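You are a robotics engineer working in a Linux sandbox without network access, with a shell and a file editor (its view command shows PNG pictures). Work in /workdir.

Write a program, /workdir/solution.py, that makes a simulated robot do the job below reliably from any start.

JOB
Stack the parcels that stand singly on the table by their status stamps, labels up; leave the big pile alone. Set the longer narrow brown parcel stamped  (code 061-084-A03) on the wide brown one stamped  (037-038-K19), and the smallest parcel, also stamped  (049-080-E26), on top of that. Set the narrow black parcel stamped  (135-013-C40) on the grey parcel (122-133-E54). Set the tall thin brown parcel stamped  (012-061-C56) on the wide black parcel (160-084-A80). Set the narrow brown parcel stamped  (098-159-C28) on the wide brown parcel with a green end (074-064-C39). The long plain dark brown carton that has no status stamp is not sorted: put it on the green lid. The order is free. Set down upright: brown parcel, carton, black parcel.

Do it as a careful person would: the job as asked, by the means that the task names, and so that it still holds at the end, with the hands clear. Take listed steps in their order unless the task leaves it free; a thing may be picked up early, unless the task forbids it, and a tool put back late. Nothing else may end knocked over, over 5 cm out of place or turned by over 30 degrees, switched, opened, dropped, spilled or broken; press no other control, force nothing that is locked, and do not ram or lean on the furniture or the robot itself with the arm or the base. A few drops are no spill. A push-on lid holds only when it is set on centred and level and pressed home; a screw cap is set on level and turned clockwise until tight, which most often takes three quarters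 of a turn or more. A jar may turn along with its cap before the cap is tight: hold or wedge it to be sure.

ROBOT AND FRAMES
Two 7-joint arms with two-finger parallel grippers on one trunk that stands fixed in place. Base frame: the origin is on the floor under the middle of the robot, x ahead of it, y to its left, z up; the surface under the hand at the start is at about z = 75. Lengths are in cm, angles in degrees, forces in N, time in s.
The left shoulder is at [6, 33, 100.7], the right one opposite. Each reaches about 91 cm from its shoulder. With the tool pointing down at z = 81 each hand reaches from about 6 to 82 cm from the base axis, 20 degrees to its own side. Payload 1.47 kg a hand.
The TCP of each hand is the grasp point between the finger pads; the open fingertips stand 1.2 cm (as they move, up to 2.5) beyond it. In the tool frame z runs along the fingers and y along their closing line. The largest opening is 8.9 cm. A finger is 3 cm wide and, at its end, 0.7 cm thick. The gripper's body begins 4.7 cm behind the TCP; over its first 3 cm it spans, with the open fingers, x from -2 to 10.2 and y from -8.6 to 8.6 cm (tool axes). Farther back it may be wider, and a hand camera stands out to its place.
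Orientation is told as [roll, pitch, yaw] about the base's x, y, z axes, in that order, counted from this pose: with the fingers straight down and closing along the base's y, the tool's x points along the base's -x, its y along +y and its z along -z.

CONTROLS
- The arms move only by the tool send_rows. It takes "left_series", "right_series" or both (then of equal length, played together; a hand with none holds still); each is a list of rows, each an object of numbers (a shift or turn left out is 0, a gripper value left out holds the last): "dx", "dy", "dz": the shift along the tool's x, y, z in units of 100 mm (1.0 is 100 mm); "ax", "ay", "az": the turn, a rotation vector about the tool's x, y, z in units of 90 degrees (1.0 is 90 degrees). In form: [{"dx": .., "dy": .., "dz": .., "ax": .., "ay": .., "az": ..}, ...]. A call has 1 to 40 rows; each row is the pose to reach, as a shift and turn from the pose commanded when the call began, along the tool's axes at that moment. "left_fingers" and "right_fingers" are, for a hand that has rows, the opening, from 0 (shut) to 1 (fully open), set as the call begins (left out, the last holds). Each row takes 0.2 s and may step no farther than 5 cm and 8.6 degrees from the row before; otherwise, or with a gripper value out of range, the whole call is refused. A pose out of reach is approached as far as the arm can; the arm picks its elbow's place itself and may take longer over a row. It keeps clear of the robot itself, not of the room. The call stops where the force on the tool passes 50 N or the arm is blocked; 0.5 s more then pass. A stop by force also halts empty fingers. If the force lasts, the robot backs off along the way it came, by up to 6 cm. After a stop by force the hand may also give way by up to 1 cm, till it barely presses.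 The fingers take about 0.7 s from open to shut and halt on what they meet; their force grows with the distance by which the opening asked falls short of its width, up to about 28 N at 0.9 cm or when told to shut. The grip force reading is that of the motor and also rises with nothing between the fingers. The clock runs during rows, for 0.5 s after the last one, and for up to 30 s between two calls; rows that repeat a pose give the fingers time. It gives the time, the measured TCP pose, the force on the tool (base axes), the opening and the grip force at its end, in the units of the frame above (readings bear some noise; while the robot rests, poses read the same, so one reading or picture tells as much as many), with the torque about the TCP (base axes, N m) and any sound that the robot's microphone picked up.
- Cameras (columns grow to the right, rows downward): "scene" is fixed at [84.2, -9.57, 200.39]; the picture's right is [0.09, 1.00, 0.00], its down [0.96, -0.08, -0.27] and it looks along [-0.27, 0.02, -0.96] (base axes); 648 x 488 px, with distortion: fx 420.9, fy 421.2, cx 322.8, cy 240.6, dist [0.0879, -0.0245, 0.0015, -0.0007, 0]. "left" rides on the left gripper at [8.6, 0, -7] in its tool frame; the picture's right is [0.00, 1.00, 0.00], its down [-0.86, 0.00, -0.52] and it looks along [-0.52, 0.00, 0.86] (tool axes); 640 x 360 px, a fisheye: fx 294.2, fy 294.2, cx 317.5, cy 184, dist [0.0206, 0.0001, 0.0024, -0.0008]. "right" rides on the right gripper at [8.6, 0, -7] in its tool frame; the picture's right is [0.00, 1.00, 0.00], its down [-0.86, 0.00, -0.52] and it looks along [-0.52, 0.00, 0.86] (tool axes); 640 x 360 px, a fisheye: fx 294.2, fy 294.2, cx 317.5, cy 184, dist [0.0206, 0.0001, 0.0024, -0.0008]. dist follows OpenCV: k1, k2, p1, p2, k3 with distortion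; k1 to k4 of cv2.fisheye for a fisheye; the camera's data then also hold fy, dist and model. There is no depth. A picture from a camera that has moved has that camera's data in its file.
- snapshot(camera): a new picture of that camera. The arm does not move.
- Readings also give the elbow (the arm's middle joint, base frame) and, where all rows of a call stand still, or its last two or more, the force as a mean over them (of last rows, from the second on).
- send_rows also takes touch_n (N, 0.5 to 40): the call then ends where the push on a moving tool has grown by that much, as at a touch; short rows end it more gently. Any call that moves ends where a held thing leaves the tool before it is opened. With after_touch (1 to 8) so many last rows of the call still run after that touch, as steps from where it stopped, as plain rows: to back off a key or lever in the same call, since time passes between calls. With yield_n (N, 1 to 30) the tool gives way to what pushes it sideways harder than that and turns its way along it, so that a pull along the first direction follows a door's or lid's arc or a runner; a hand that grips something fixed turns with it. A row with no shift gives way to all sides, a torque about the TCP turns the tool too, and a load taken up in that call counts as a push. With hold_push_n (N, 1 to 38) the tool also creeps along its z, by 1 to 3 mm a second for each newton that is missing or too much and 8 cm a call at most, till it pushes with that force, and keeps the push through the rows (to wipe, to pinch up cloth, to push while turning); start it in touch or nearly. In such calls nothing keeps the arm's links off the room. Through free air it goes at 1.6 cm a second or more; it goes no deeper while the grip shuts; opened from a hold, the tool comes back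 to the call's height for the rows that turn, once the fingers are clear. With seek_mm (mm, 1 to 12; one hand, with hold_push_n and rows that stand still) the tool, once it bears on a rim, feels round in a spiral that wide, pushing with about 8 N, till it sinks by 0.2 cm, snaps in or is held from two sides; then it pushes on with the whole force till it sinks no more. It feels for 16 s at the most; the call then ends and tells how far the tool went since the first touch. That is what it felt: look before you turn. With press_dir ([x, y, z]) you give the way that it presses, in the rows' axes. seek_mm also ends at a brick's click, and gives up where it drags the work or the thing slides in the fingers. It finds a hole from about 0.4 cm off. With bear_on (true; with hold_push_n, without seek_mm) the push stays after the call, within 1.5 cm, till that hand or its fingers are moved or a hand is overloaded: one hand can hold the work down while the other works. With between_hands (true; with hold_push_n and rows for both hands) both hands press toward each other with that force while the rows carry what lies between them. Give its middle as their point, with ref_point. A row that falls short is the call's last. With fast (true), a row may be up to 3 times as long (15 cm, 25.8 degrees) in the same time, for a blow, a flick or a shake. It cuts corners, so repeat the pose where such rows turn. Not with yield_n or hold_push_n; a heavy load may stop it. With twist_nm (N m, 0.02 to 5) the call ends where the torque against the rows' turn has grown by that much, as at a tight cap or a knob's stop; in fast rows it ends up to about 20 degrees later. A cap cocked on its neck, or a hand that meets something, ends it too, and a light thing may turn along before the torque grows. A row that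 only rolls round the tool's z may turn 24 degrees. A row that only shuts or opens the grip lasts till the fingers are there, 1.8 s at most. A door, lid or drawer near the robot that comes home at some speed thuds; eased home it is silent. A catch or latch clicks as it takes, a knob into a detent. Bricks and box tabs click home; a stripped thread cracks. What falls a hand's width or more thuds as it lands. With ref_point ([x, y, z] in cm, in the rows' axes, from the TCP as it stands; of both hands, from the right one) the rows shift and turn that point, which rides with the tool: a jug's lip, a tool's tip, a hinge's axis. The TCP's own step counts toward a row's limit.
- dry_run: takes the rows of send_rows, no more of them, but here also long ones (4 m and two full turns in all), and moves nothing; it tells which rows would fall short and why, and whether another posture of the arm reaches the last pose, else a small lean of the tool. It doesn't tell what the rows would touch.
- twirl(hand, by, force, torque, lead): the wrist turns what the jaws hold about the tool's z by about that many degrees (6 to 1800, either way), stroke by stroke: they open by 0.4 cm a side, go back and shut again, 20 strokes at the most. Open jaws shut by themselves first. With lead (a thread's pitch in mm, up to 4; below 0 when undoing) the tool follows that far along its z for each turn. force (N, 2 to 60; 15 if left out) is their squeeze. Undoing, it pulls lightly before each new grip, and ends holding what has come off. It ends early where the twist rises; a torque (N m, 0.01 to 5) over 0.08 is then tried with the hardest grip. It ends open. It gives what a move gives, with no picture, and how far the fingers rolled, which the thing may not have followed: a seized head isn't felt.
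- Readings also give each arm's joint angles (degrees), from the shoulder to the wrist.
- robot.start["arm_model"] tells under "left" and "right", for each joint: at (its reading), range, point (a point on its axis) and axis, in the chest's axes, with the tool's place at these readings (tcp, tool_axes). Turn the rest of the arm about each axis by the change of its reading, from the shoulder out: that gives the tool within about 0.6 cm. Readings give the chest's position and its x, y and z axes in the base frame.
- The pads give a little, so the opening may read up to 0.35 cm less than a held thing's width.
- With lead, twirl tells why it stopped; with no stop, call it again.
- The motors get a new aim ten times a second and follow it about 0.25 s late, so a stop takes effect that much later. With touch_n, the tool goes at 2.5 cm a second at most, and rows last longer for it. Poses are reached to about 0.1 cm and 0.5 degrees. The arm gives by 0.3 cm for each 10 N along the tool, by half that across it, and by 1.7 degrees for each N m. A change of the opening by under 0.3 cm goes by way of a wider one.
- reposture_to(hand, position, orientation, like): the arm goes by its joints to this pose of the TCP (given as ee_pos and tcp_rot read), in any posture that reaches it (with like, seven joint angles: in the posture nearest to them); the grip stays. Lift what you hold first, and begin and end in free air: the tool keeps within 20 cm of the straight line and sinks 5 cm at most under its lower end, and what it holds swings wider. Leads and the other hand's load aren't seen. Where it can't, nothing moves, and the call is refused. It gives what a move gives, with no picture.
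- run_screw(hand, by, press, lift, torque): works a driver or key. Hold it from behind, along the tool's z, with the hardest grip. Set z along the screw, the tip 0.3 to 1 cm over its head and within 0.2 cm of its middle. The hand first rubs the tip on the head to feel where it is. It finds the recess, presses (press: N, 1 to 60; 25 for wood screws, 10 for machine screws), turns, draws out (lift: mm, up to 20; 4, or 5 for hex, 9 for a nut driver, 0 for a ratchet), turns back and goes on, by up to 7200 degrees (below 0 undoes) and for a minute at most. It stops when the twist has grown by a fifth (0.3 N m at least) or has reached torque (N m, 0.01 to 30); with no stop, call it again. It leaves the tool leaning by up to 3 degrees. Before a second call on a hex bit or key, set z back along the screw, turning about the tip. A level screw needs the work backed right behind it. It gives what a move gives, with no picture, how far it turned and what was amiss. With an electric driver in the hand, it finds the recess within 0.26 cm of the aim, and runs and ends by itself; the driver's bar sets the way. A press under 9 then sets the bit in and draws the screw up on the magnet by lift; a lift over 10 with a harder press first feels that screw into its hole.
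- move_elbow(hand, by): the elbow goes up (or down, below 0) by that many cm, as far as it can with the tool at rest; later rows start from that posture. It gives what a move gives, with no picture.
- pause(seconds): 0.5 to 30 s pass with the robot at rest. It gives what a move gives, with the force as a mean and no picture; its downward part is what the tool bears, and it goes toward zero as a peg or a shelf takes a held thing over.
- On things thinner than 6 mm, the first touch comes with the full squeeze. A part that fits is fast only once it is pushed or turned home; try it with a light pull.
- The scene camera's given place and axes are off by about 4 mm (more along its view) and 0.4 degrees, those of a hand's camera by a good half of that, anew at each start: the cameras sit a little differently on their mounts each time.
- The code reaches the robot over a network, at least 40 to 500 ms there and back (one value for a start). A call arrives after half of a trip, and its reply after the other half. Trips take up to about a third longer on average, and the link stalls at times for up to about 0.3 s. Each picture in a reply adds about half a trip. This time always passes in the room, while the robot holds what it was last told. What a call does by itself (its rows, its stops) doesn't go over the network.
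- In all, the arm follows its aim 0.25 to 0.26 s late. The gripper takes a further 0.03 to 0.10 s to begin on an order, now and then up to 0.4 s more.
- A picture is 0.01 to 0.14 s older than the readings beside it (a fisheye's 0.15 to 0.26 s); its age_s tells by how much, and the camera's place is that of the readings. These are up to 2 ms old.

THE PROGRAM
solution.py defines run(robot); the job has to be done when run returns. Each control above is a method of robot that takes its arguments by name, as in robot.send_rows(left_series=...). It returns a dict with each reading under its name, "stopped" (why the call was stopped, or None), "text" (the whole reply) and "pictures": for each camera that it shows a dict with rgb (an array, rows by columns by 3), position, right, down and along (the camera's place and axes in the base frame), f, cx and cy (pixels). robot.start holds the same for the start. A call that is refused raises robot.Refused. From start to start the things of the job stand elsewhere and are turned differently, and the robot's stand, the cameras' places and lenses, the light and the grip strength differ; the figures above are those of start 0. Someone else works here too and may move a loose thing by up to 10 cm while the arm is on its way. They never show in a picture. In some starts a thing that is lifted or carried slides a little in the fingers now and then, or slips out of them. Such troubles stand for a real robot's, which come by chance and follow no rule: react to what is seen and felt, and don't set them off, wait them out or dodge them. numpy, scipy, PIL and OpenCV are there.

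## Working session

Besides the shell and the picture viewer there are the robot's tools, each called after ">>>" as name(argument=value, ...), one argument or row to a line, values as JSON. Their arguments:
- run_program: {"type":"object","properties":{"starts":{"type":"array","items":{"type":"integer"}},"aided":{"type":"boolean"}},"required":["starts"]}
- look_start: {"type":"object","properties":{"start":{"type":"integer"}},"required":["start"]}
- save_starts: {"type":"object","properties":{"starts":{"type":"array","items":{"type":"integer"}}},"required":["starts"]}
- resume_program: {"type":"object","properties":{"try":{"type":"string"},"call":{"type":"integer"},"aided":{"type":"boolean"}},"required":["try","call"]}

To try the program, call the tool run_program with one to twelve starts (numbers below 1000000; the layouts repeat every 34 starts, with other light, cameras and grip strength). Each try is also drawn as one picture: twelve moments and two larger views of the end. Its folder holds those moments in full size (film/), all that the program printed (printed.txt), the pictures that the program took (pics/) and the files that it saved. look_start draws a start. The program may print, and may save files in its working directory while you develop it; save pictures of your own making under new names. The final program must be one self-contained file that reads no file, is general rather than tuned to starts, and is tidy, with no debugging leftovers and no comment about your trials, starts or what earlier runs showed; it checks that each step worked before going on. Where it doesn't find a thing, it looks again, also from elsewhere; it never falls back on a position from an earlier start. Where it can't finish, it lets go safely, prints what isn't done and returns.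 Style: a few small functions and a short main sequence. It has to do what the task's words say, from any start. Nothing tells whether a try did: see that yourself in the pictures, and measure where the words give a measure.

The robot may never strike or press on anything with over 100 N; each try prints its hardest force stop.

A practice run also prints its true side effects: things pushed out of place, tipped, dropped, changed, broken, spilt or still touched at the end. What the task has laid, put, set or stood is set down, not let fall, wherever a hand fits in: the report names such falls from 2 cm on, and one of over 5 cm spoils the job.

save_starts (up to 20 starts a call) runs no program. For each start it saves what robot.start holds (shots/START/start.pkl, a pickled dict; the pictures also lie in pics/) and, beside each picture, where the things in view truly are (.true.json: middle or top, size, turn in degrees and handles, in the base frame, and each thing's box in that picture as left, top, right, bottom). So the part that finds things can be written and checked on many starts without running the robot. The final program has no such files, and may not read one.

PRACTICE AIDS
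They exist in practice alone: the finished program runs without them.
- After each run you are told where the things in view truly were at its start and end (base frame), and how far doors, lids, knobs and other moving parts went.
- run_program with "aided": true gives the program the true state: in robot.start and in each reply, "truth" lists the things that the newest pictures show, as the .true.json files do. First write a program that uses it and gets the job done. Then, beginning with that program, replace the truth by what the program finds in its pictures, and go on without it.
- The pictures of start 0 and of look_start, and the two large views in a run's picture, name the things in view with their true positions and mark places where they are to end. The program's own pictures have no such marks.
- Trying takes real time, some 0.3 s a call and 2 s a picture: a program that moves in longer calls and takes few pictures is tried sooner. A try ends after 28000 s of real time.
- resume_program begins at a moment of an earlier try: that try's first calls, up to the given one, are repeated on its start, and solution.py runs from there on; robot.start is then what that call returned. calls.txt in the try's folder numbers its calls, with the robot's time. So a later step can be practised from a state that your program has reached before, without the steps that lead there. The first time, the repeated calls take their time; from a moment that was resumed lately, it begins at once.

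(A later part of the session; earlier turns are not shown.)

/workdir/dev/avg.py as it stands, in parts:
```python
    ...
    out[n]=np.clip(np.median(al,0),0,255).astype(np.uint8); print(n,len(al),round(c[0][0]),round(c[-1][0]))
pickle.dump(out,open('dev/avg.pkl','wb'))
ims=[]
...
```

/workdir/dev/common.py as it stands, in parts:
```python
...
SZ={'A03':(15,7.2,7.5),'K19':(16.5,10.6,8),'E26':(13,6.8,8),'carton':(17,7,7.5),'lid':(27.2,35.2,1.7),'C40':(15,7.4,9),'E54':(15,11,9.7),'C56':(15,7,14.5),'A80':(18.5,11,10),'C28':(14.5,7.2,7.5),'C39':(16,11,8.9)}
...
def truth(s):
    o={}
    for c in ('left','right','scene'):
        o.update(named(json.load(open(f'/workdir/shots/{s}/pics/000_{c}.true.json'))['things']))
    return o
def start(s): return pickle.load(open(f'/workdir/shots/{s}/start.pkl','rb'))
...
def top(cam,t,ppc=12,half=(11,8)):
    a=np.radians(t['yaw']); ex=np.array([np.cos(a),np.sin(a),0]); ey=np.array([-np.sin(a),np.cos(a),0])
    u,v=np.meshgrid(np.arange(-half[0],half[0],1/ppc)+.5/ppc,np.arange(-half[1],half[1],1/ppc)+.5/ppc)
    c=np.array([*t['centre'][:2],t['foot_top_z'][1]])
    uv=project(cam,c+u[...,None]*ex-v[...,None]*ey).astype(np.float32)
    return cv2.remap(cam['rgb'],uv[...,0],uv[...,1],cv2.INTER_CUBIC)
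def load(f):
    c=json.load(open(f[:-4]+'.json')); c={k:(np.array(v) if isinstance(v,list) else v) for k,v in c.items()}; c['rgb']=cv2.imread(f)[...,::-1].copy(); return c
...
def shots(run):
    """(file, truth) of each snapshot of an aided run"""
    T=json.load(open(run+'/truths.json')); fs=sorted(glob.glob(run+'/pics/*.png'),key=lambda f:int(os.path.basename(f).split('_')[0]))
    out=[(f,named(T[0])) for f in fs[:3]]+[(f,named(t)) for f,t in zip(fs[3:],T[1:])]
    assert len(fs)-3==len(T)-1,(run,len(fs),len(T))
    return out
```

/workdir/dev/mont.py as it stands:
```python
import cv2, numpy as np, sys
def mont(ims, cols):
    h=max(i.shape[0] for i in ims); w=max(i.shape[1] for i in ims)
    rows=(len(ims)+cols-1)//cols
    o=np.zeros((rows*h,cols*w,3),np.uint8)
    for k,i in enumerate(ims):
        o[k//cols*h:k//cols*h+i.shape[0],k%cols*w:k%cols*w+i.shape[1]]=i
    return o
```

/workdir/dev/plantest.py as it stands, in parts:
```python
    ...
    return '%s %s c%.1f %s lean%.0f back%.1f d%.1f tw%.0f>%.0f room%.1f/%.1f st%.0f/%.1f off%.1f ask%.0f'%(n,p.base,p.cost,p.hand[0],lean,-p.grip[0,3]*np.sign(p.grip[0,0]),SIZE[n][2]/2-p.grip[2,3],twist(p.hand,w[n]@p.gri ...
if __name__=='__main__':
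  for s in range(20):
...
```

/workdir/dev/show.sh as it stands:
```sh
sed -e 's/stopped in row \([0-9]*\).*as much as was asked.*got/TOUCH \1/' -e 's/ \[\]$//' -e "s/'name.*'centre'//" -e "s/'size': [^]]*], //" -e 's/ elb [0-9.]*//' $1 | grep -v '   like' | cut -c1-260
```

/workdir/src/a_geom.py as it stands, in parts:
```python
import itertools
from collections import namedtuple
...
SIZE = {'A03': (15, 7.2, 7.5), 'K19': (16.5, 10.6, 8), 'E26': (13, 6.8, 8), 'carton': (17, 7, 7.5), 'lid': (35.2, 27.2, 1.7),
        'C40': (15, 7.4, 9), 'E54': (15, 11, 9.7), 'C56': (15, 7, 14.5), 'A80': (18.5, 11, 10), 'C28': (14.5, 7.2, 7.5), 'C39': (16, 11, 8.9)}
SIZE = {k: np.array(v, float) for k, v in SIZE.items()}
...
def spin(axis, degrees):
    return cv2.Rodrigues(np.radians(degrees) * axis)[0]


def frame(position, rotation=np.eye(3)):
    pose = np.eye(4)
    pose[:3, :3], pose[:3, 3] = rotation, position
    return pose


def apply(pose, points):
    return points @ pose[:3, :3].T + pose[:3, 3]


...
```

```bash
cd /workdir && for r in runs/008_*; do echo $r; bash dev/show.sh $r/log.txt | grep -B5 CHANGED | grep -v '^dry' | cut -c1-130; done; grep -h inhand runs/008_*/log.txt | awk '{gsub(/[\[\]]/," "); if ($5>0.5 && $5<5 || $3>0.6 || $3<-0.6 || $7>3) print}' | head -30
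```

```text
runs/008_start34
runs/008_start35
PLAN A03 K19 right cost 3.8 lean 33 [0.  0.  1.5]
swing t11 r [55.05, -19.75, 112.01] err 0.07 0.3 F [-0.4, 0.6, -0.3] [-0.03, 0.03, 0.01] gap 8.88 0.0 q [16, -13, -8, 116, 25, 55,
follow t13 r [55.19, -19.85, 91.28] err 0.11 0.3 F [0.0, 0.0, 0.7] [0.01, 0.03, -0.01] gap 8.88 0.1 q [20, 0, -9, 135, 49, 27, -81
follow t15 r [55.0, -19.75, 85.92] err 0.12 0.2 F [-0.4, -0.1, 0.6] [0.01, -0.01, -0.01] gap 8.88 0.0 q [20, 7, -7, 135, 63, 23, -
  CHANGED A03 [ 55.1 -19.8  78.7] 51 {: [54.3, -27.9, 78.7], 'yaw': 52.0, 'tilt': 0, 'foot_top_z': [75.0, 82.5]}
PLAN A03 K19 right cost 3.8 lean 33 [0.  0.  1.5]
follow t18 r [54.98, -19.79, 112.0] err 0.04 0.4 F [0.0, -0.1, -1.0] [0.0, 0.0, 0.01] gap 8.88 0.0 q [15, -13, -8, 116, 25, 55, -5
swing t19 r [54.3, -27.9, 112.0] err 0.00 0.1 F [-0.2, -1.2, 0.1] [0.05, 0.03, 0.03] gap 8.88 0.1 q [17, -15, -20, 116, 25, 60, -6
follow t21 r [54.26, -27.93, 91.24] err 0.05 0.0 F [-0.7, -0.8, 0.5] [0.05, 0.01, -0.02] gap 8.88 0.0 q [21, -3, -22, 136, 48, 35,
  CHANGED A03 [ 54.3 -27.9  78.7] 52 {: [54.2, -28.9, 78.7], 'yaw': 52.0, 'tilt': 0, 'foot_top_z': [75.0, 82.5]}
runs/008_start36
follow t44 r [70.59, -0.58, 111.85] err 0.21 0.0 F [-0.3, -0.8, -0.1] [0.04, 0.01, 0.01] gap 8.86 0.1 q [17, 40, 15, 43, -2, 74, -
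swing t47 r [26.44, 15.25, 111.96] err 0.09 0.2 F [0.0, -0.9, 0.4] [0.0, -0.03, 0.02] gap 8.86 0.0 q [50, -3, 28, 103, -31, 69, 76
follow t49 r [26.43, 15.33, 91.8] err 0.08 0.3 F [-0.4, 0.1, 1.4] [-0.01, -0.02, -0.02] gap 8.86 0.0 q [49, 7, 28, 124, -49, 46, 9
follow t52 r [26.66, 15.31, 86.55] err 0.17 0.3 F [0.1, 0.2, 0.4] [0.01, -0.01, 0.02] gap 8.86 0.1 q [50, 14, 26, 124, -58, 43, 10
  CHANGED E26 [26.5 15.3 79. ] -169 {: [35.5, 12.7, 79.0], 'yaw': -170.0, 'tilt': 0, 'foot_top_z': [75.0, 83.0]}
runs/008_start37
runs/008_start38
runs/008_start39
runs/008_start40
follow t128 r [51.06, -14.17, 112.0] err 0.26 0.1 F [0.2, -0.1, -0.2] [-0.04, 0.02, -0.02] gap 8.9 0.0 q [6, 15, 22, 72, -6, 105, 
swing t130 r [50.03, -15.13, 112.0] err 0.08 0.3 F [-0.3, 0.7, -0.6] [0.0, -0.01, -0.01] gap 8.9 0.1 q [-11, -27, 25, 127, 27, 47,
follow t132 r [50.17, -15.05, 91.37] err 0.15 0.3 F [-0.2, -0.3, -0.2] [-0.03, 0.03, 0.06] gap 8.9 0.2 q [-1, -9, 27, 148, 40, 8, 
follow t134 r [50.12, -15.23, 86.03] err 0.15 0.1 F [0.5, 0.4, 0.5] [0.0, 0.01, 0.01] gap 8.9 0.1 q [5, 2, 26, 146, 68, -2, -68] 
  CHANGED carton [ 50.1 -15.1  78.7] -150 {: [59.1, -17.9, 78.7], 'yaw': -150.0, 'tilt': 0, 'foot_top_z': [75.0, 82.5]}
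runs/008_start41
PLAN A03 K19 left cost 4.5 lean 33 [ 1.5 -0.   1.5]
swing t37 l [54.51, -18.62, 112.01] err 0.14 0.2 F [-1.2, 0.2, -0.3] [0.02, 0.02, 0.0] gap 8.86 0.0 q [25, 41, 28, 48, 9, 75, -55]
follow t39 l [54.27, -18.86, 91.19] err 0.21 0.4 F [-0.6, 0.2, 1.0] [0.02, -0.03, 0.03] gap 8.86 0.2 q [17, 43, 32, 81, 10, 44, -6
follow t42 l [54.38, -18.71, 85.88] err 0.08 0.2 F [0.0, -0.1, -0.4] [-0.04, -0.01, 0.01] gap 8.86 0.1 q [18, 47, 32, 83, 10, 38, 
  CHANGED A03 [ 54.2 -20.2  78.7] 82 {: [63.8, -21.4, 78.7], 'yaw': 82.0, 'tilt': 0, 'foot_top_z': [75.0, 82.5]}
runs/008_start42
PLAN A03 K19 left cost 5.0 lean 33 [-1.5  0.   2.4]
swing t12 l [51.87, -18.04, 111.95] err 0.07 0.2 F [0.1, 0.0, -0.7] [0.07, -0.02, -0.02] gap 8.87 0.0 q [75, 31, -30, 63, -11, 68,
follow t15 l [51.98, -18.1, 92.04] err 0.17 0.2 F [0.1, 1.1, 0.1] [-0.06, 0.01, 0.04] gap 8.87 0.0 q [77, 36, -29, 89, -16, 40, 66
follow t17 l [51.92, -17.97, 86.01] err 0.07 0.1 F [0.8, -0.1, 0.7] [-0.04, -0.04, -0.01] gap 8.87 0.1 q [78, 41, -30, 92, -15, 33
  CHANGED A03 [ 53.4 -18.   78.7] 0 {: [59.0, -15.9, 78.7], 'yaw': 0.0, 'tilt': 0, 'foot_top_z': [75.0, 82.5]}
PLAN A03 K19 left cost 7.2 lean 40 [-3.  0.  2.]
follow t20 l [51.93, -17.63, 111.85] err 0.37 0.1 F [-0.2, -0.1, 0.5] [-0.02, -0.02, 0.06] gap 8.87 0.1 q [74, 30, -28, 65, -12, 6
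swing t22 l [56.02, -15.9, 112.02] err 0.03 0.3 F [0.5, 0.1, -0.3] [0.0, 0.01, 0.03] gap 8.87 0.1 q [60, 27, -10, 70, -30, 61, 61]
follow t24 l [55.84, -15.93, 91.73] err 0.16 0.3 F [1.1, -0.4, -0.3] [0.02, 0.01, 0.01] gap 8.87 0.1 q [62, 33, -14, 91, -41, 37, 
  CHANGED A03 [ 59.  -15.9  78.7] 0 {: [59.9, -15.6, 78.7], 'yaw': 0.0, 'tilt': 0, 'foot_top_z': [75.0, 82.5]}
runs/008_start43
follow t39 r [65.96, -25.84, 112.05] err 0.25 0.0 F [-0.2, -0.2, 0.8] [0.03, 0.03, 0.0] gap 8.84 0.0 q [7, 34, 0, 44, 0, 102, 7] 
swing t42 r [68.52, -24.99, 112.03] err 0.04 0.4 F [-0.5, -0.1, -0.3] [-0.02, 0.03, -0.01] gap 8.84 0.1 q [5, 3, 4, 106, -11, 33, 
follow t44 r [68.48, -25.07, 91.8] err 0.09 0.3 F [-0.1, -0.1, 0.3] [0.04, 0.0, 0.02] gap 8.84 0.1 q [12, 17, -8, 122, -32, 2, 36]
follow t46 r [68.67, -24.72, 85.96] err 0.33 0.5 F [-0.2, -0.6, -0.1] [-0.04, 0.0, -0.02] gap 8.84 0.0 q [20, 26, -18, 121, -35, -
  CHANGED A03 [ 70.  -25.   78.7] 0 {: [62.7, -19.5, 78.7], 'yaw': 0.0, 'tilt': 0, 'foot_top_z': [75.0, 82.5]}
runs/008_start44
runs/008_start45
  inhand carried  -0.06  0.04  1.4   tilt 5  86.5, 95.3 
  inhand carried  0.05 0.01 0.55  tilt 2  95.1, 103.7 
  inhand lifted   0.26 -0.03  0.58  tilt 2  86.7, 94.6 
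  inhand carried  0.19 0.02 0.54  tilt 1  81.3, 89.1 
  inhand carried   6.13 -2.99 14.55  tilt 0  75.0, 82.5 
  inhand carried  -0.22 -0.    0.9   tilt 2  87.4, 95.3 
  inhand carried   1.78 -1.49 14.99  tilt 0  75.0, 84.0 
  inhand carried  0.05 0.   0.78  tilt 3  88.8, 98.6 
  inhand carried   0.11 -0.02  0.76  tilt 2  81.2, 89.2 
  inhand carried  0.02 0.1  0.54  tilt 0  89.6, 98.7 
  inhand lifted  -1.08  0.02 -0.06  tilt 0  80.4, 88.0 
  inhand carried  -1.1  -0.03  0.03  tilt 1  88.6, 96.3 
  inhand carried   2.22 -2.31  5.77  tilt 0  75.0, 82.5 
  inhand lifted  0.04 0.02 3.57  tilt 1  76.9, 84.5 
  inhand carried  0.04 0.02 3.56  tilt 1  85.8, 93.4 
  inhand carried  0.   0.05 0.56  tilt 0  90.0, 104.5 
```

```bash
cd /workdir && for r in runs/007_*; do bash dev/show.sh $r/printed.txt | grep -B7 -A3 'CHANGED E54' | grep -v '^dry' | cut -c1-150; done; bash dev/show.sh runs/008_start43/log.txt | grep -B3 -A8 '3.57' | cut -c1-190; grep -h "TOUCH\|stopped" runs/008*/log.txt | sed 's/.*stopped in row [0-9]*//' | cut -c1-70 | sort | uniq -c; grep -h "^dry" runs/008*/log.txt | cut -c1-100 | sed 's/[0-9]\+/N/g' | sort | uniq -c
```

```text
follow t43 r [51.27, -25.77, 89.04] err 0.07 0.1 F [-0.9, -0.2, 0.1] [0.04, 0.02, -0.02] gap 8.87 0.0 q [18, 3, -8, 126, 1, 50, 39] 
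  RESULT A03 [ 0.    0.   -0.05] {: [50.0, -25.0, 78.7], 'yaw': -30.0, 'tilt': 0, 'foot_top_z': [75.0, 82.5]}
PLAN A03 K19 left cost 3.9 lean 40 [-1.5  0.   2. ]
follow t47 r [51.39, -25.84, 111.96] err 0.14 0.1 F [0.0, 0.9, -0.6] [-0.01, 0.04, -0.01] gap 8.87 0.1 q [17, -3, -7, 95, 0, 88, 40] 
swing t50 r [17.36, -57.48, 115.77] err 0.09 0.2 F [0.3, 0.7, 0.1] [-0.01, 0.0, -0.01] gap 8.87 0.1 q [-67, -37, 1, 118, 1, 99, -1] 
swing t54 l [48.67, -24.19, 112.04] err 0.08 0.2 F [-0.2, 0.0, -0.1] [0.03, -0.01, 0.02] gap 8.86 0.1 q [59, 22, -2, 79, -24, 45, 39] 
follow t57 l [48.73, -24.21, 91.75] err 0.05 0.1 F [0.1, -0.3, 0.1] [-0.01, 0.0, -0.02] gap 8.86 0.1 q [62, 32, -10, 97, -37, 19, 58] 
  CHANGED E54 [ 64.5 -18.   79.8] 137 {: [64.4, -10.6, 79.8], 'yaw': 135.0, 'tilt': 0, 'foot_top_z': [75.0, 84.7]}
follow t60 l [48.63, -24.3, 85.98] err 0.09 0.2 F [0.1, 0.1, 0.3] [0.0, 0.01, 0.01] gap 8.86 0.1 q [65, 38, -14, 97, -41, 13, 64] 
follow t64 l [48.79, -24.2, 80.66] err 0.14 0.5 F [0.2, -0.2, 0.3] [0.01, -0.04, 0.0] gap 8.86 0.1 q [68, 45, -19, 96, -43, 8, 70] 
follow t192 l [38.22, 18.25, 78.99] err 0.14 0.2 F [0.1, -0.6, -0.4] [0.01, 0.02, 0.0] gap 8.91 0.1 q [24, -1, 0, 153, 0, 28, -46] 
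fingers t194 l [38.2, 18.25, 78.99] err 0.00 0.0 F [-0.31, -0.01, 1.57] [-0.1, 0.05, 0.05] gap 7.19 27.3 q [24, -1, 0, 153, 0, 28, -46] 
follow t195 l [37.97, 18.23, 84.62] err 0.13 0.2 F [-0.4, -0.2, -1.4] [-0.01, -0.01, 0.02] gap 7.19 27.0 q [24, -11, 0, 151, 0, 40, -46] 
  inhand lifted [0.04 0.02 3.57] tilt 1 [76.9, 84.5]
follow t200 l [63.06, 12.09, 93.51] err 0.09 0.4 F [-1.3, -0.4, -1.8] [0.0, 0.0, -0.01] gap 7.19 26.6 q [21, 28, -1, 84, 1, 68, 10] 
  inhand carried [0.04 0.02 3.56] tilt 1 [85.8, 93.4]
follow t203 l [63.06, 12.07, 91.64] err 5.19 0.1 F [-0.4, 0.9, -0.1] [0.06, -0.07, 0.02] gap 7.19 27.2 q [21, 29, -1, 86, 1, 65, 11] TOUCH 13
fingers t205 l [63.06, 12.07, 91.63] err 0.00 0.0 F [0.0, -0.09, 0.08] [0.0, -0.02, 0.02] gap 8.83 0.0 q [21, 29, -1, 86, 0, 65, 11] 
follow t207 l [63.05, 12.1, 100.95] err 0.09 0.0 F [0.1, -0.7, -0.6] [0.03, 0.04, 0.0] gap 8.83 0.1 q [21, 27, -1, 74, 0, 79, 11] 
  RESULT C28 [ 0.1 -0.1 -0. ] {: [63.1, 12.0, 87.6], 'yaw': 171.0, 'tilt': 0, 'foot_top_z': [83.9, 91.4]}
PLAN C56 A80 right cost 0.6 lean 0 [0.  0.  3.8]
follow t209 l [62.7, 12.22, 112.05] err 0.06 0.0 F [-0.4, 0.0, -0.2] [0.0, -0.04, -0.01] gap 8.83 0.0 q [21, 34, -1, 44, 0, 102, 11] 
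     28  (left hand): the force on the tool changed by as much as was asked; t
      1  (left hand): the held thing left the tool; the commanded pose is now 
     50  (right hand): the force on the tool changed by as much as was asked; 
      4  (right hand): the held thing left the tool; the commanded pose is now
     89 dry every row is in reach
```

```bash
cd /workdir && cat > dev/v1.py <<'EOF'
import sys; sys.path.insert(0,'dev')
from common import *
from mont import mont
ims=[]
for s in range(20):
    c=start(s)['pictures']['scene']; t=truth(s)['carton']; ims.append(top(c,t,7,(17,12))[...,::-1].copy())
for r in sorted(glob.glob('runs/008*')):
    f,T=shots(r)[3]; ims.append(top(load(f),T['carton'],7,(17,12))[...,::-1].copy())
a=mont(ims,8)
ims=[]
for r in sorted(glob.glob('runs/008*')):
    best=[]
    for f,T in shots(r):
        if 'scene' in f or 'carton' not in T: continue
        c=json.load(open(f[:-4]+'.json')); t=T['carton']; d=np.array(c['position'])-t['centre']
        if t['foot_top_z'][0]<75.2 and np.hypot(*d[:2])<16 and d[2]>14: best.append(f)
    if best: ims.append(cv2.resize(cv2.imread(best[0]),(476,268),interpolation=cv2.INTER_AREA))
b=mont(ims,4)
cv2.imwrite('dev/a.png',np.vstack([a,b]))
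EOF
python dev/v1.py
```

```text
(no output)
```

View /workdir/dev/a.png

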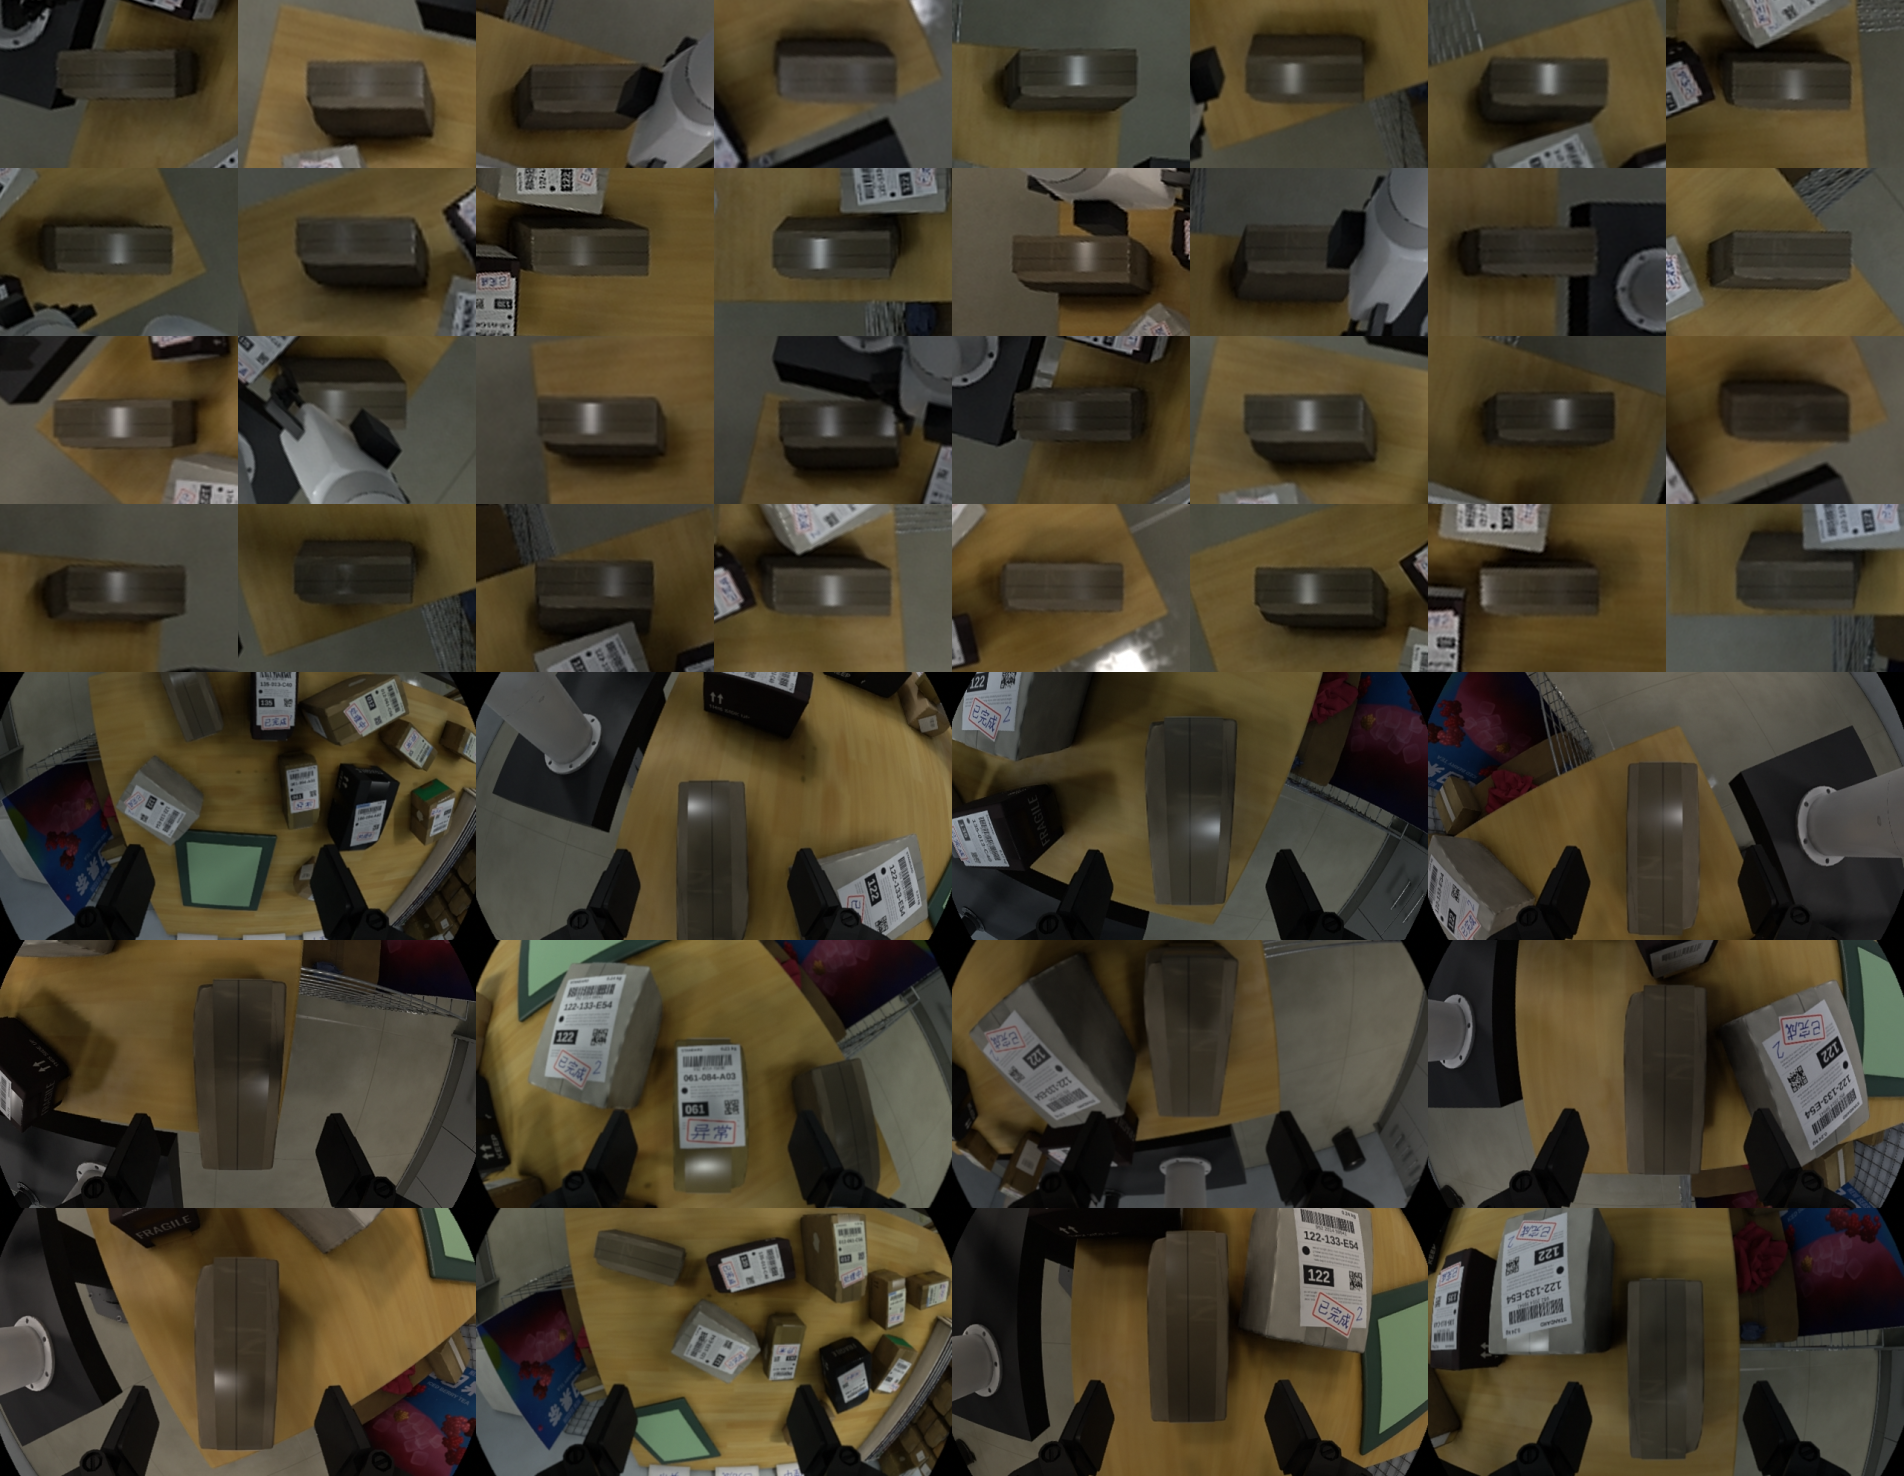

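```bash
cd /workdir && cat > dev/draw.py <<'EOF'
import sys; sys.path.insert(0,'dev')
from common import *
from mont import mont
from scipy.optimize import least_squares
WHITE, INK, BLUE, RED = (235,)*3, (45,)*3, (110, 120, 190), (215, 110, 120)
BROWN, BLACK, GREY = (145,120,85),(25,25,28),(165,162,150)
DOTS=20
# code, colour, tagged, glyphs, label(x,y,angle,length,width), stamp(x,y,angle)
P={'A03':['061-084-A03',BROWN,1,2,[1.9,-.05,182,9.6,6.05],[-1.4,-.1,177]],
'K19':['037-038-K19',BROWN,1,2,[-1.2,.25,189,11.2,7.6],[-5.3,-.1,157]],
'E26':['049-080-E26',BROWN,0,2,[.9,0,2,9,5.65],[3.65,-.3,-8]],
'C40':['135-013-C40',BLACK,1,3,[-.1,0,1.5,9.9,6.2],[4.35,.15,5]],
'E54':['122-133-E54',GREY,1,3,[0,.25,8,11.1,7.6],[4.65,.7,-18]],
'C56':['012-061-C56',BROWN,1,3,[-1.45,-.05,2.3,9.3,5.8],[3,-.05,18]],
'A80':['160-084-A80',BLACK,0,3,[1.4,.05,10,11.2,7.6],[4.7,.55,1]],
'C28':['098-159-C28',BROWN,0,3,[.35,.05,-1.5,9.7,6],[2.75,.3,-17]],
'C39':['074-064-C39',BROWN,1,3,[-1,.35,172,11.2,7.6],[-4.8,-2.65,163]]}
def write(page,text,box,colour,weight):
    (w,h),_=cv2.getTextSize(text,0,1,weight)
    ink=cv2.putText(np.zeros((h+4,w,3),np.uint8),text,(0,h),0,1,(255,)*3,weight)
    l,t,r,b=box
    share=cv2.resize(ink,(r-l,b-t),interpolation=cv2.INTER_AREA)/255
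    page[t:b,l:r]+=share*(colour-page[t:b,l:r])
def label(code,tagged):
    page=np.full((200,124,3),WHITE,np.float32)
    if not tagged: page[:12,:54]=(130,170,230)
    write(page,'STANDARD',(5,3,46,11),INK,2); write(page,'0.20 kg',(84,3,120,11),INK,2)
    page[22:44,12:112]=115
    write(page,code,(14,58,110,73),INK,4)
    page[82:102,28:116]=210; page[146:162,8:100]=220
    cv2.circle(page,(14,89),6,INK,-1)
    page[111:139,90:117]=125
    if tagged:
        page[111:139,8:58]=INK; write(page,code[:3],(13,117,53,135),WHITE,4)
    return page
def stamp(glyphs):
    page=np.full((44,92,3),WHITE,np.float32)
    cv2.rectangle(page,(3,3),(88,40),RED,2)
    write(page,'#'*glyphs,(46-13*glyphs,9,46+13*glyphs,35),BLUE,3)
    return page
def paste(face,page,x,y,angle,length,width):
    a=np.radians(angle); h,w=page.shape[:2]
    M=np.array([[-np.sin(a)*width/w,np.cos(a)*length/h],[-np.cos(a)*width/w,-np.sin(a)*length/h]])*DOTS
    t=(np.array(face.shape[1::-1])-1)/2+np.array([x,-y])*DOTS-M@[(w-1)/2,(h-1)/2]
    W=np.c_[M,t]; sh=face.shape[1::-1]
    al=cv2.warpAffine(np.ones_like(page),W,sh)
    face[:]=face*(1-al)+cv2.warpAffine(page,W,sh)
def face(n,lab,st,col=None,shape=None):
    code,c,tag,g=P[n][:4]
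    f=np.full((*shape,3),c if col is None else col,np.float32)
    paste(f,label(code,tag),*lab); paste(f,stamp(g),*st,2.2,4.6); return f
if __name__=='__main__':
    A=pickle.load(open('dev/avg.pkl','rb')); ims=[]
    for n in P:
        a=cv2.resize(A[n],(400,260),interpolation=cv2.INTER_AREA).astype(np.float32); L,W=SZ[n][:2]
        m=np.zeros((260,400),bool); m[int(130-W*10+6):int(130+W*10-6),int(200-L*10+10):int(200+L*10-10)]=1
        body=np.median(a[m&(face(n,*P[n][4:],(0,0,0),(260,400)).sum(2)==0)],0)
        ab=cv2.GaussianBlur(a,(0,0),2.)
        sc=np.array([1,1,10,1,1,1,1,10])*.05; p0=np.r_[P[n][4],P[n][5]]
        def res(q):
            p=p0+q*sc; return (cv2.GaussianBlur(face(n,p[:5],p[5:],body,(260,400)),(0,0),2.8)-ab)[m].ravel()
        q=np.zeros(8)
        for it in range(12):
            J=np.array([(res(q+e)-res(q-e))/2 for e in np.eye(8)]).T; q-=np.linalg.lstsq(J,res(q),rcond=None)[0]
        p=p0+q*sc; print(n,np.round(p,2).tolist(),body.round(),res(q).std().round(1))
        ims+=[a[...,::-1].astype(np.uint8),cv2.GaussianBlur(face(n,p[:5],p[5:],body,(260,400)),(0,0),1.2)[...,::-1].astype(np.uint8)]
    cv2.imwrite('dev/a.png',mont(ims,4))
EOF
python dev/draw.py
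```

```text
A03 [1.93, -0.05, 182.19, 9.69, 6.09, -1.37, -0.19, 176.02] [113. 100.  60.] 15.0
K19 [-1.13, 0.29, 188.94, 11.28, 7.67, -5.16, -0.18, 156.28] [162. 140. 102.] 16.3
E26 [0.88, -0.02, 2.33, 8.99, 5.66, 3.6, -0.19, -10.39] [120. 103.  68.] 16.6
C40 [-0.13, -0.02, 1.47, 9.89, 6.22, 4.38, 0.11, 5.06] [37. 31. 31.] 14.7
E54 [-0.03, 0.18, 8.74, 11.19, 7.62, 4.53, 0.72, -14.78] [171. 167. 152.] 14.6
C56 [-1.46, -0.06, 2.35, 9.31, 5.82, 2.99, -0.05, 13.94] [128. 110.  78.] 17.0
A80 [1.4, 0.06, 10.17, 11.27, 7.7, 4.67, 0.54, 2.44] [25. 27. 27.] 17.2
C28 [0.33, 0.06, -1.56, 9.69, 6.06, 2.66, 0.42, -12.12] [123. 104.  70.] 15.9
C39 [-0.96, 0.34, 172.09, 11.18, 7.57, -4.63, -2.68, 161.84] [142. 124.  88.] 17.1
```

View /workdir/dev/a.png

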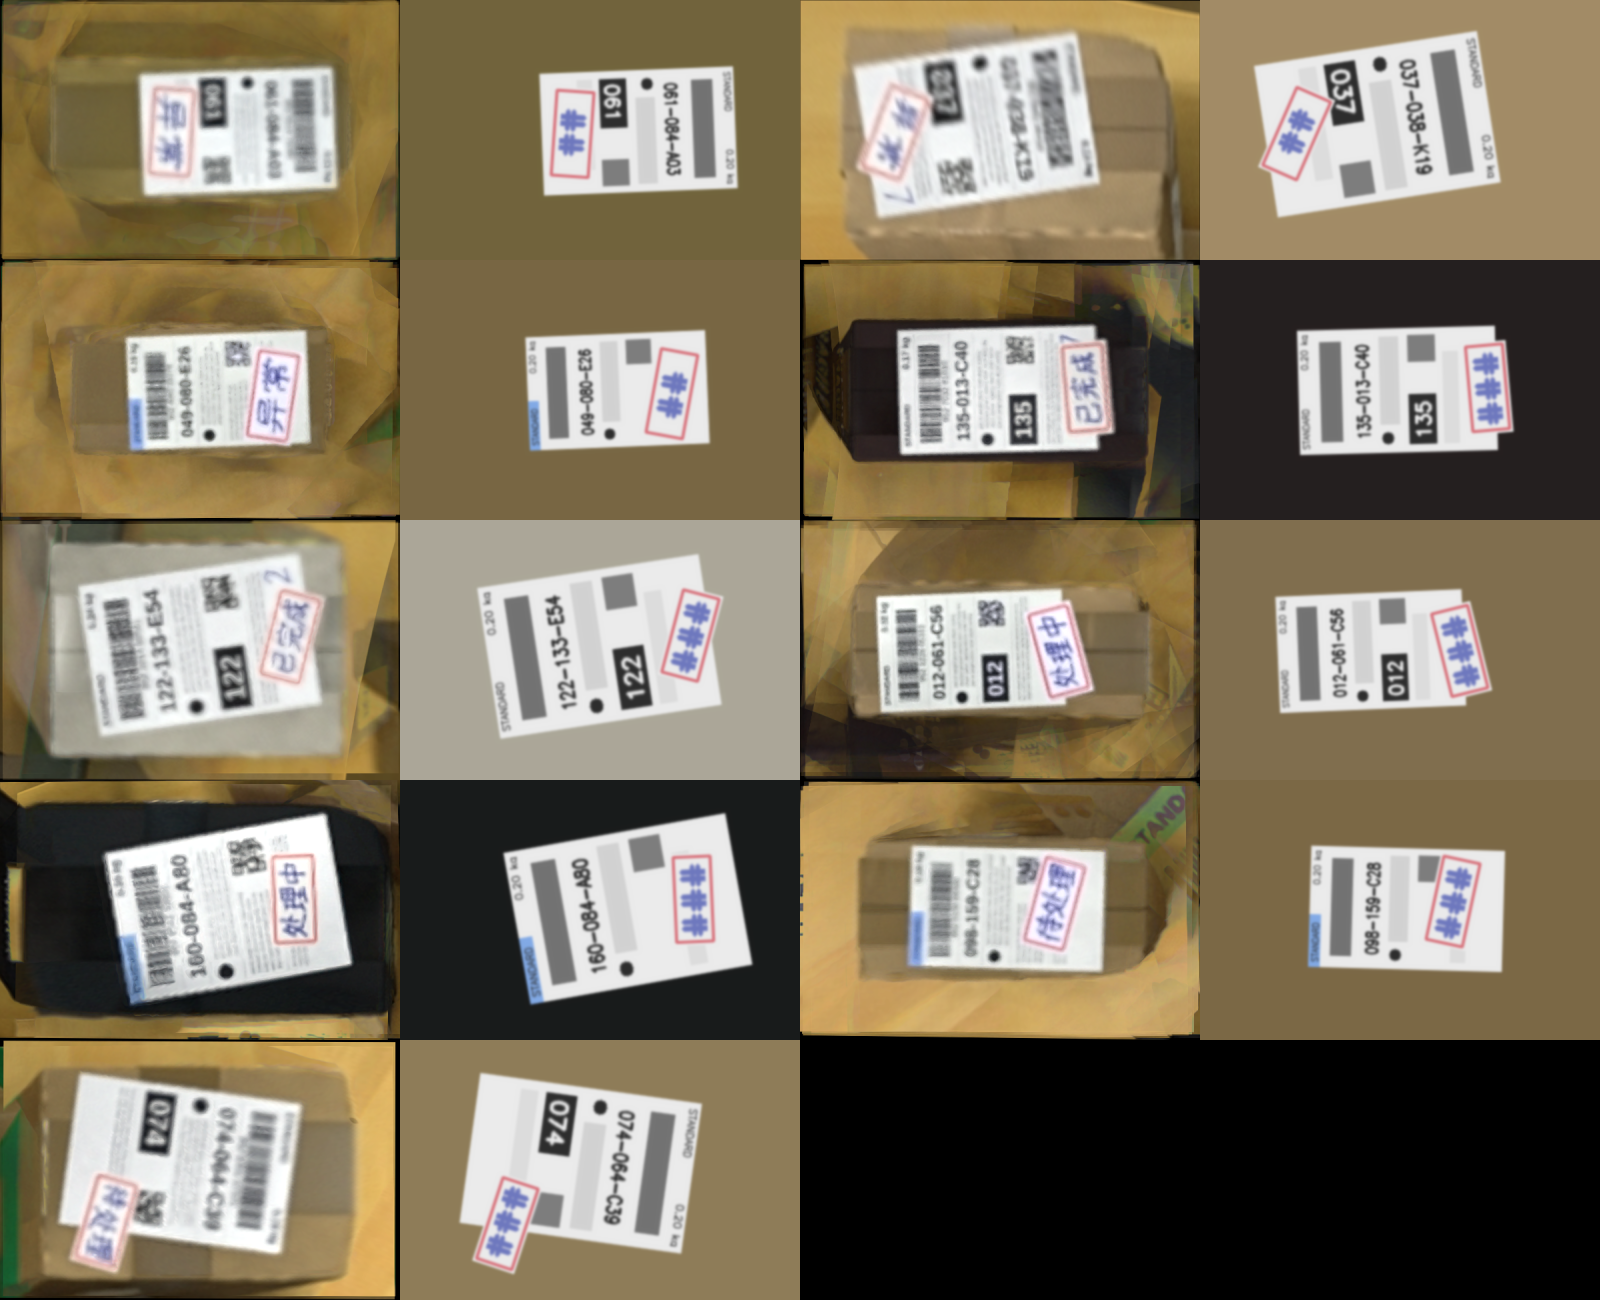

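```bash
cd /workdir && cat > src/b_see.py <<'EOF'


WHITE, INK, BLUE, RED = (235, 235, 235), (45, 45, 45), (120, 125, 190), (215, 125, 130)
BROWN, BLACK, GREY = (135, 115, 80), (30, 30, 30), (170, 165, 150)
# Each parcel's top: code, colour, whether the label has a black tag, the stamp's number of signs,
# the label's (x, y, angle, length, width) and the stamp's (x, y, angle).
TOPS = {'A03': ('061-084-A03', BROWN, True, 2, (1.93, -.05, 182.2, 9.69, 6.09), (-1.37, -.19, 176)),
        'K19': ('037-038-K19', BROWN, True, 2, (-1.13, .29, 188.9, 11.28, 7.67), (-5.16, -.18, 156)),
        'E26': ('049-080-E26', BROWN, False, 2, (.88, -.02, 2.3, 8.99, 5.66), (3.6, -.19, -10)),
        'C40': ('135-013-C40', BLACK, True, 3, (-.13, -.02, 1.5, 9.89, 6.22), (4.38, .11, 5)),
        'E54': ('122-133-E54', GREY, True, 3, (-.03, .18, 8.7, 11.19, 7.62), (4.53, .72, -15)),
        'C56': ('012-061-C56', BROWN, True, 3, (-1.46, -.06, 2.4, 9.31, 5.82), (2.99, -.05, 14)),
        'A80': ('160-084-A80', BLACK, False, 3, (1.4, .06, 10.2, 11.27, 7.7), (4.67, .54, 2)),
        'C28': ('098-159-C28', BROWN, False, 3, (.33, .06, -1.6, 9.69, 6.06), (2.66, .42, -12)),
        'C39': ('074-064-C39', BROWN, True, 3, (-.96, .34, 172.1, 11.18, 7.57), (-4.63, -2.68, 162))}
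DOTS = 20


def write(page, text, box, colour, weight):
    (width, height), _ = cv2.getTextSize(text, 0, 1, weight)
    letters = cv2.putText(np.zeros((height + 4, width, 3), np.uint8), text, (0, height), 0, 1, (255,) * 3, weight)
    left, top, right, bottom = box
    field = page[top:bottom, left:right]
    field += cv2.resize(letters, field.shape[1::-1], interpolation=cv2.INTER_AREA) / 255 * (colour - field)


def draw_label(code, tagged):
    page = np.full((200, 124, 3), WHITE, np.float32)
    page[22:44, 12:112] = page[111:139, 90:117] = 130
    page[82:102, 28:116] = page[146:162, 8:100] = 215
    cv2.circle(page, (14, 89), 6, INK, -1)
    if tagged:
        page[111:139, 8:58] = INK
        write(page, code[:3], (13, 117, 53, 135), WHITE, 4)
    else:
        page[:12, :54] = 130, 170, 230
    write(page, 'STANDARD', (5, 3, 46, 11), INK, 2)
    write(page, '0.20 kg', (84, 3, 120, 11), INK, 2)
    write(page, code, (14, 58, 110, 73), INK, 4)
    return page


def draw_stamp(signs):
    page = cv2.rectangle(np.full((44, 92, 3), WHITE, np.float32), (3, 3), (88, 40), RED, 2)
    write(page, '#' * signs, (24 - 5 * signs, 9, 68 + 5 * signs, 35), BLUE, 3)
    return page


def paste(top, page, x, y, angle, length, width):
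    turn = spin(Z, -90 - angle)[:2, :2] * DOTS * [width / page.shape[1], length / page.shape[0]]
    shift = (np.array(top.shape[1::-1]) - 1) / 2 + [DOTS * x, -DOTS * y] - turn @ (np.array(page.shape[1::-1]) - 1) / 2
    cv2.warpAffine(page, np.c_[turn, shift], top.shape[1::-1], top, borderMode=cv2.BORDER_TRANSPARENT)


@functools.cache
def drawing(name):
    """A thing's top from above, DOTS to the cm."""
    shape = (*np.rint(DOTS * SIZE[name][1::-1]).astype(int), 3)
    if name == 'lid':
        top = np.full(shape, (50, 70, 60), np.float32)
        top[4 * DOTS:-4 * DOTS, 4 * DOTS:-4 * DOTS] = 150, 200, 155
        return top
    code, colour, tagged, signs, label, stamp = TOPS[name]
    top = np.full(shape, colour, np.float32)
    paste(top, draw_label(code, tagged), *label)
    paste(top, draw_stamp(signs), *stamp, 2.2, 4.6)
    return top


def pixels(picture, points):
    x, y, z = ((points - picture['position']) @ picture[axis] for axis in ('right', 'down', 'along'))
    k = picture['dist']
    if picture['model'] == 'fisheye':
        out = np.hypot(x, y) + 1e-9
        angle = np.arctan2(out, z)
        scale = angle * np.polyval([*k[3::-1], 1], angle ** 2) / out
        u, v = x * scale, y * scale
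    else:
        x, y = x / z, y / z
        square = x * x + y * y
        scale = np.polyval([k[4], k[1], k[0], 1], square) + 2 * (k[2] * y + k[3] * x)
        u, v = x * scale + k[3] * square, y * scale + k[2] * square
    return np.float32(picture['f'] * u + picture['cx']), np.float32(picture['fy'] * v + picture['cy'])


def grain(picture, point):
    """How many cm one pixel spans at this point."""
    return np.linalg.norm(point - picture['position']) / picture['f']


def sample(picture, image, points):
    """The image's values where these points show; NaN outside it."""
    return cv2.remap(image, *pixels(picture, points), cv2.INTER_LINEAR, borderValue=(np.nan,) * 3)


def grid(length, width, height, step):
    """Points of a level rectangle, laid out as a picture from above."""
    xs, ys = ((np.arange(count) - (count - 1) / 2) * step for count in (int(length / step), int(width / step)))
    return np.stack(np.broadcast_arrays(xs, -ys[:, None], height), -1)


def soften(image, sigma):
    return cv2.GaussianBlur(np.float32(image), (0, 0), sigma)


def pattern(name, step, blur):
    """Points on a thing's top and the colours that they should show."""
    length, width, height = SIZE[name]
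    points = grid(length - .5, width - .3, height / 2, step)
    top = soften(drawing(name), blur * DOTS)
    u, v = np.float32([(length / 2 + points[..., 0]) * DOTS - .5, (width / 2 - points[..., 1]) * DOTS - .5])
    return points, cv2.remap(top, u, v, cv2.INTER_LINEAR)
EOF
sed -i 's/^import itertools/import functools\nimport itertools/' src/a_geom.py
cat > dev/see0.py <<'EOF'
import sys,time; sys.path.insert(0,'dev')
from common import *
from mont import mont
exec(open('src/a_geom.py').read()+open('src/b_see.py').read())
def tpose(n,t): return frame(t['centre'],spin(Z,t['yaw']+90*(n=='lid')))
if __name__=='__main__':
    ims=[]
    for r in sorted(glob.glob('runs/008*'))[:8]:
        f,T=shots(r)[3]; c=load(f)
        for n in list(TOPS)+['lid']:
            p=tpose(n,T[n]); g=grain(c,p[:3,3]); P,w=pattern(n,.1 if n!='lid' else .2,g*.9)
            s=sample(c,np.float32(c['rgb']),apply(p,P)); ims.append(np.clip(s*235/np.percentile(s,97),0,255).astype(np.uint8)[...,::-1])
    ims+=[pattern(n,.1 if n!='lid' else .2,.25)[1].astype(np.uint8)[...,::-1] for n in list(TOPS)+['lid']]
    cv2.imwrite('dev/a.png',mont(ims,10))
EOF
python dev/see0.py
```

```text
(no output)
```

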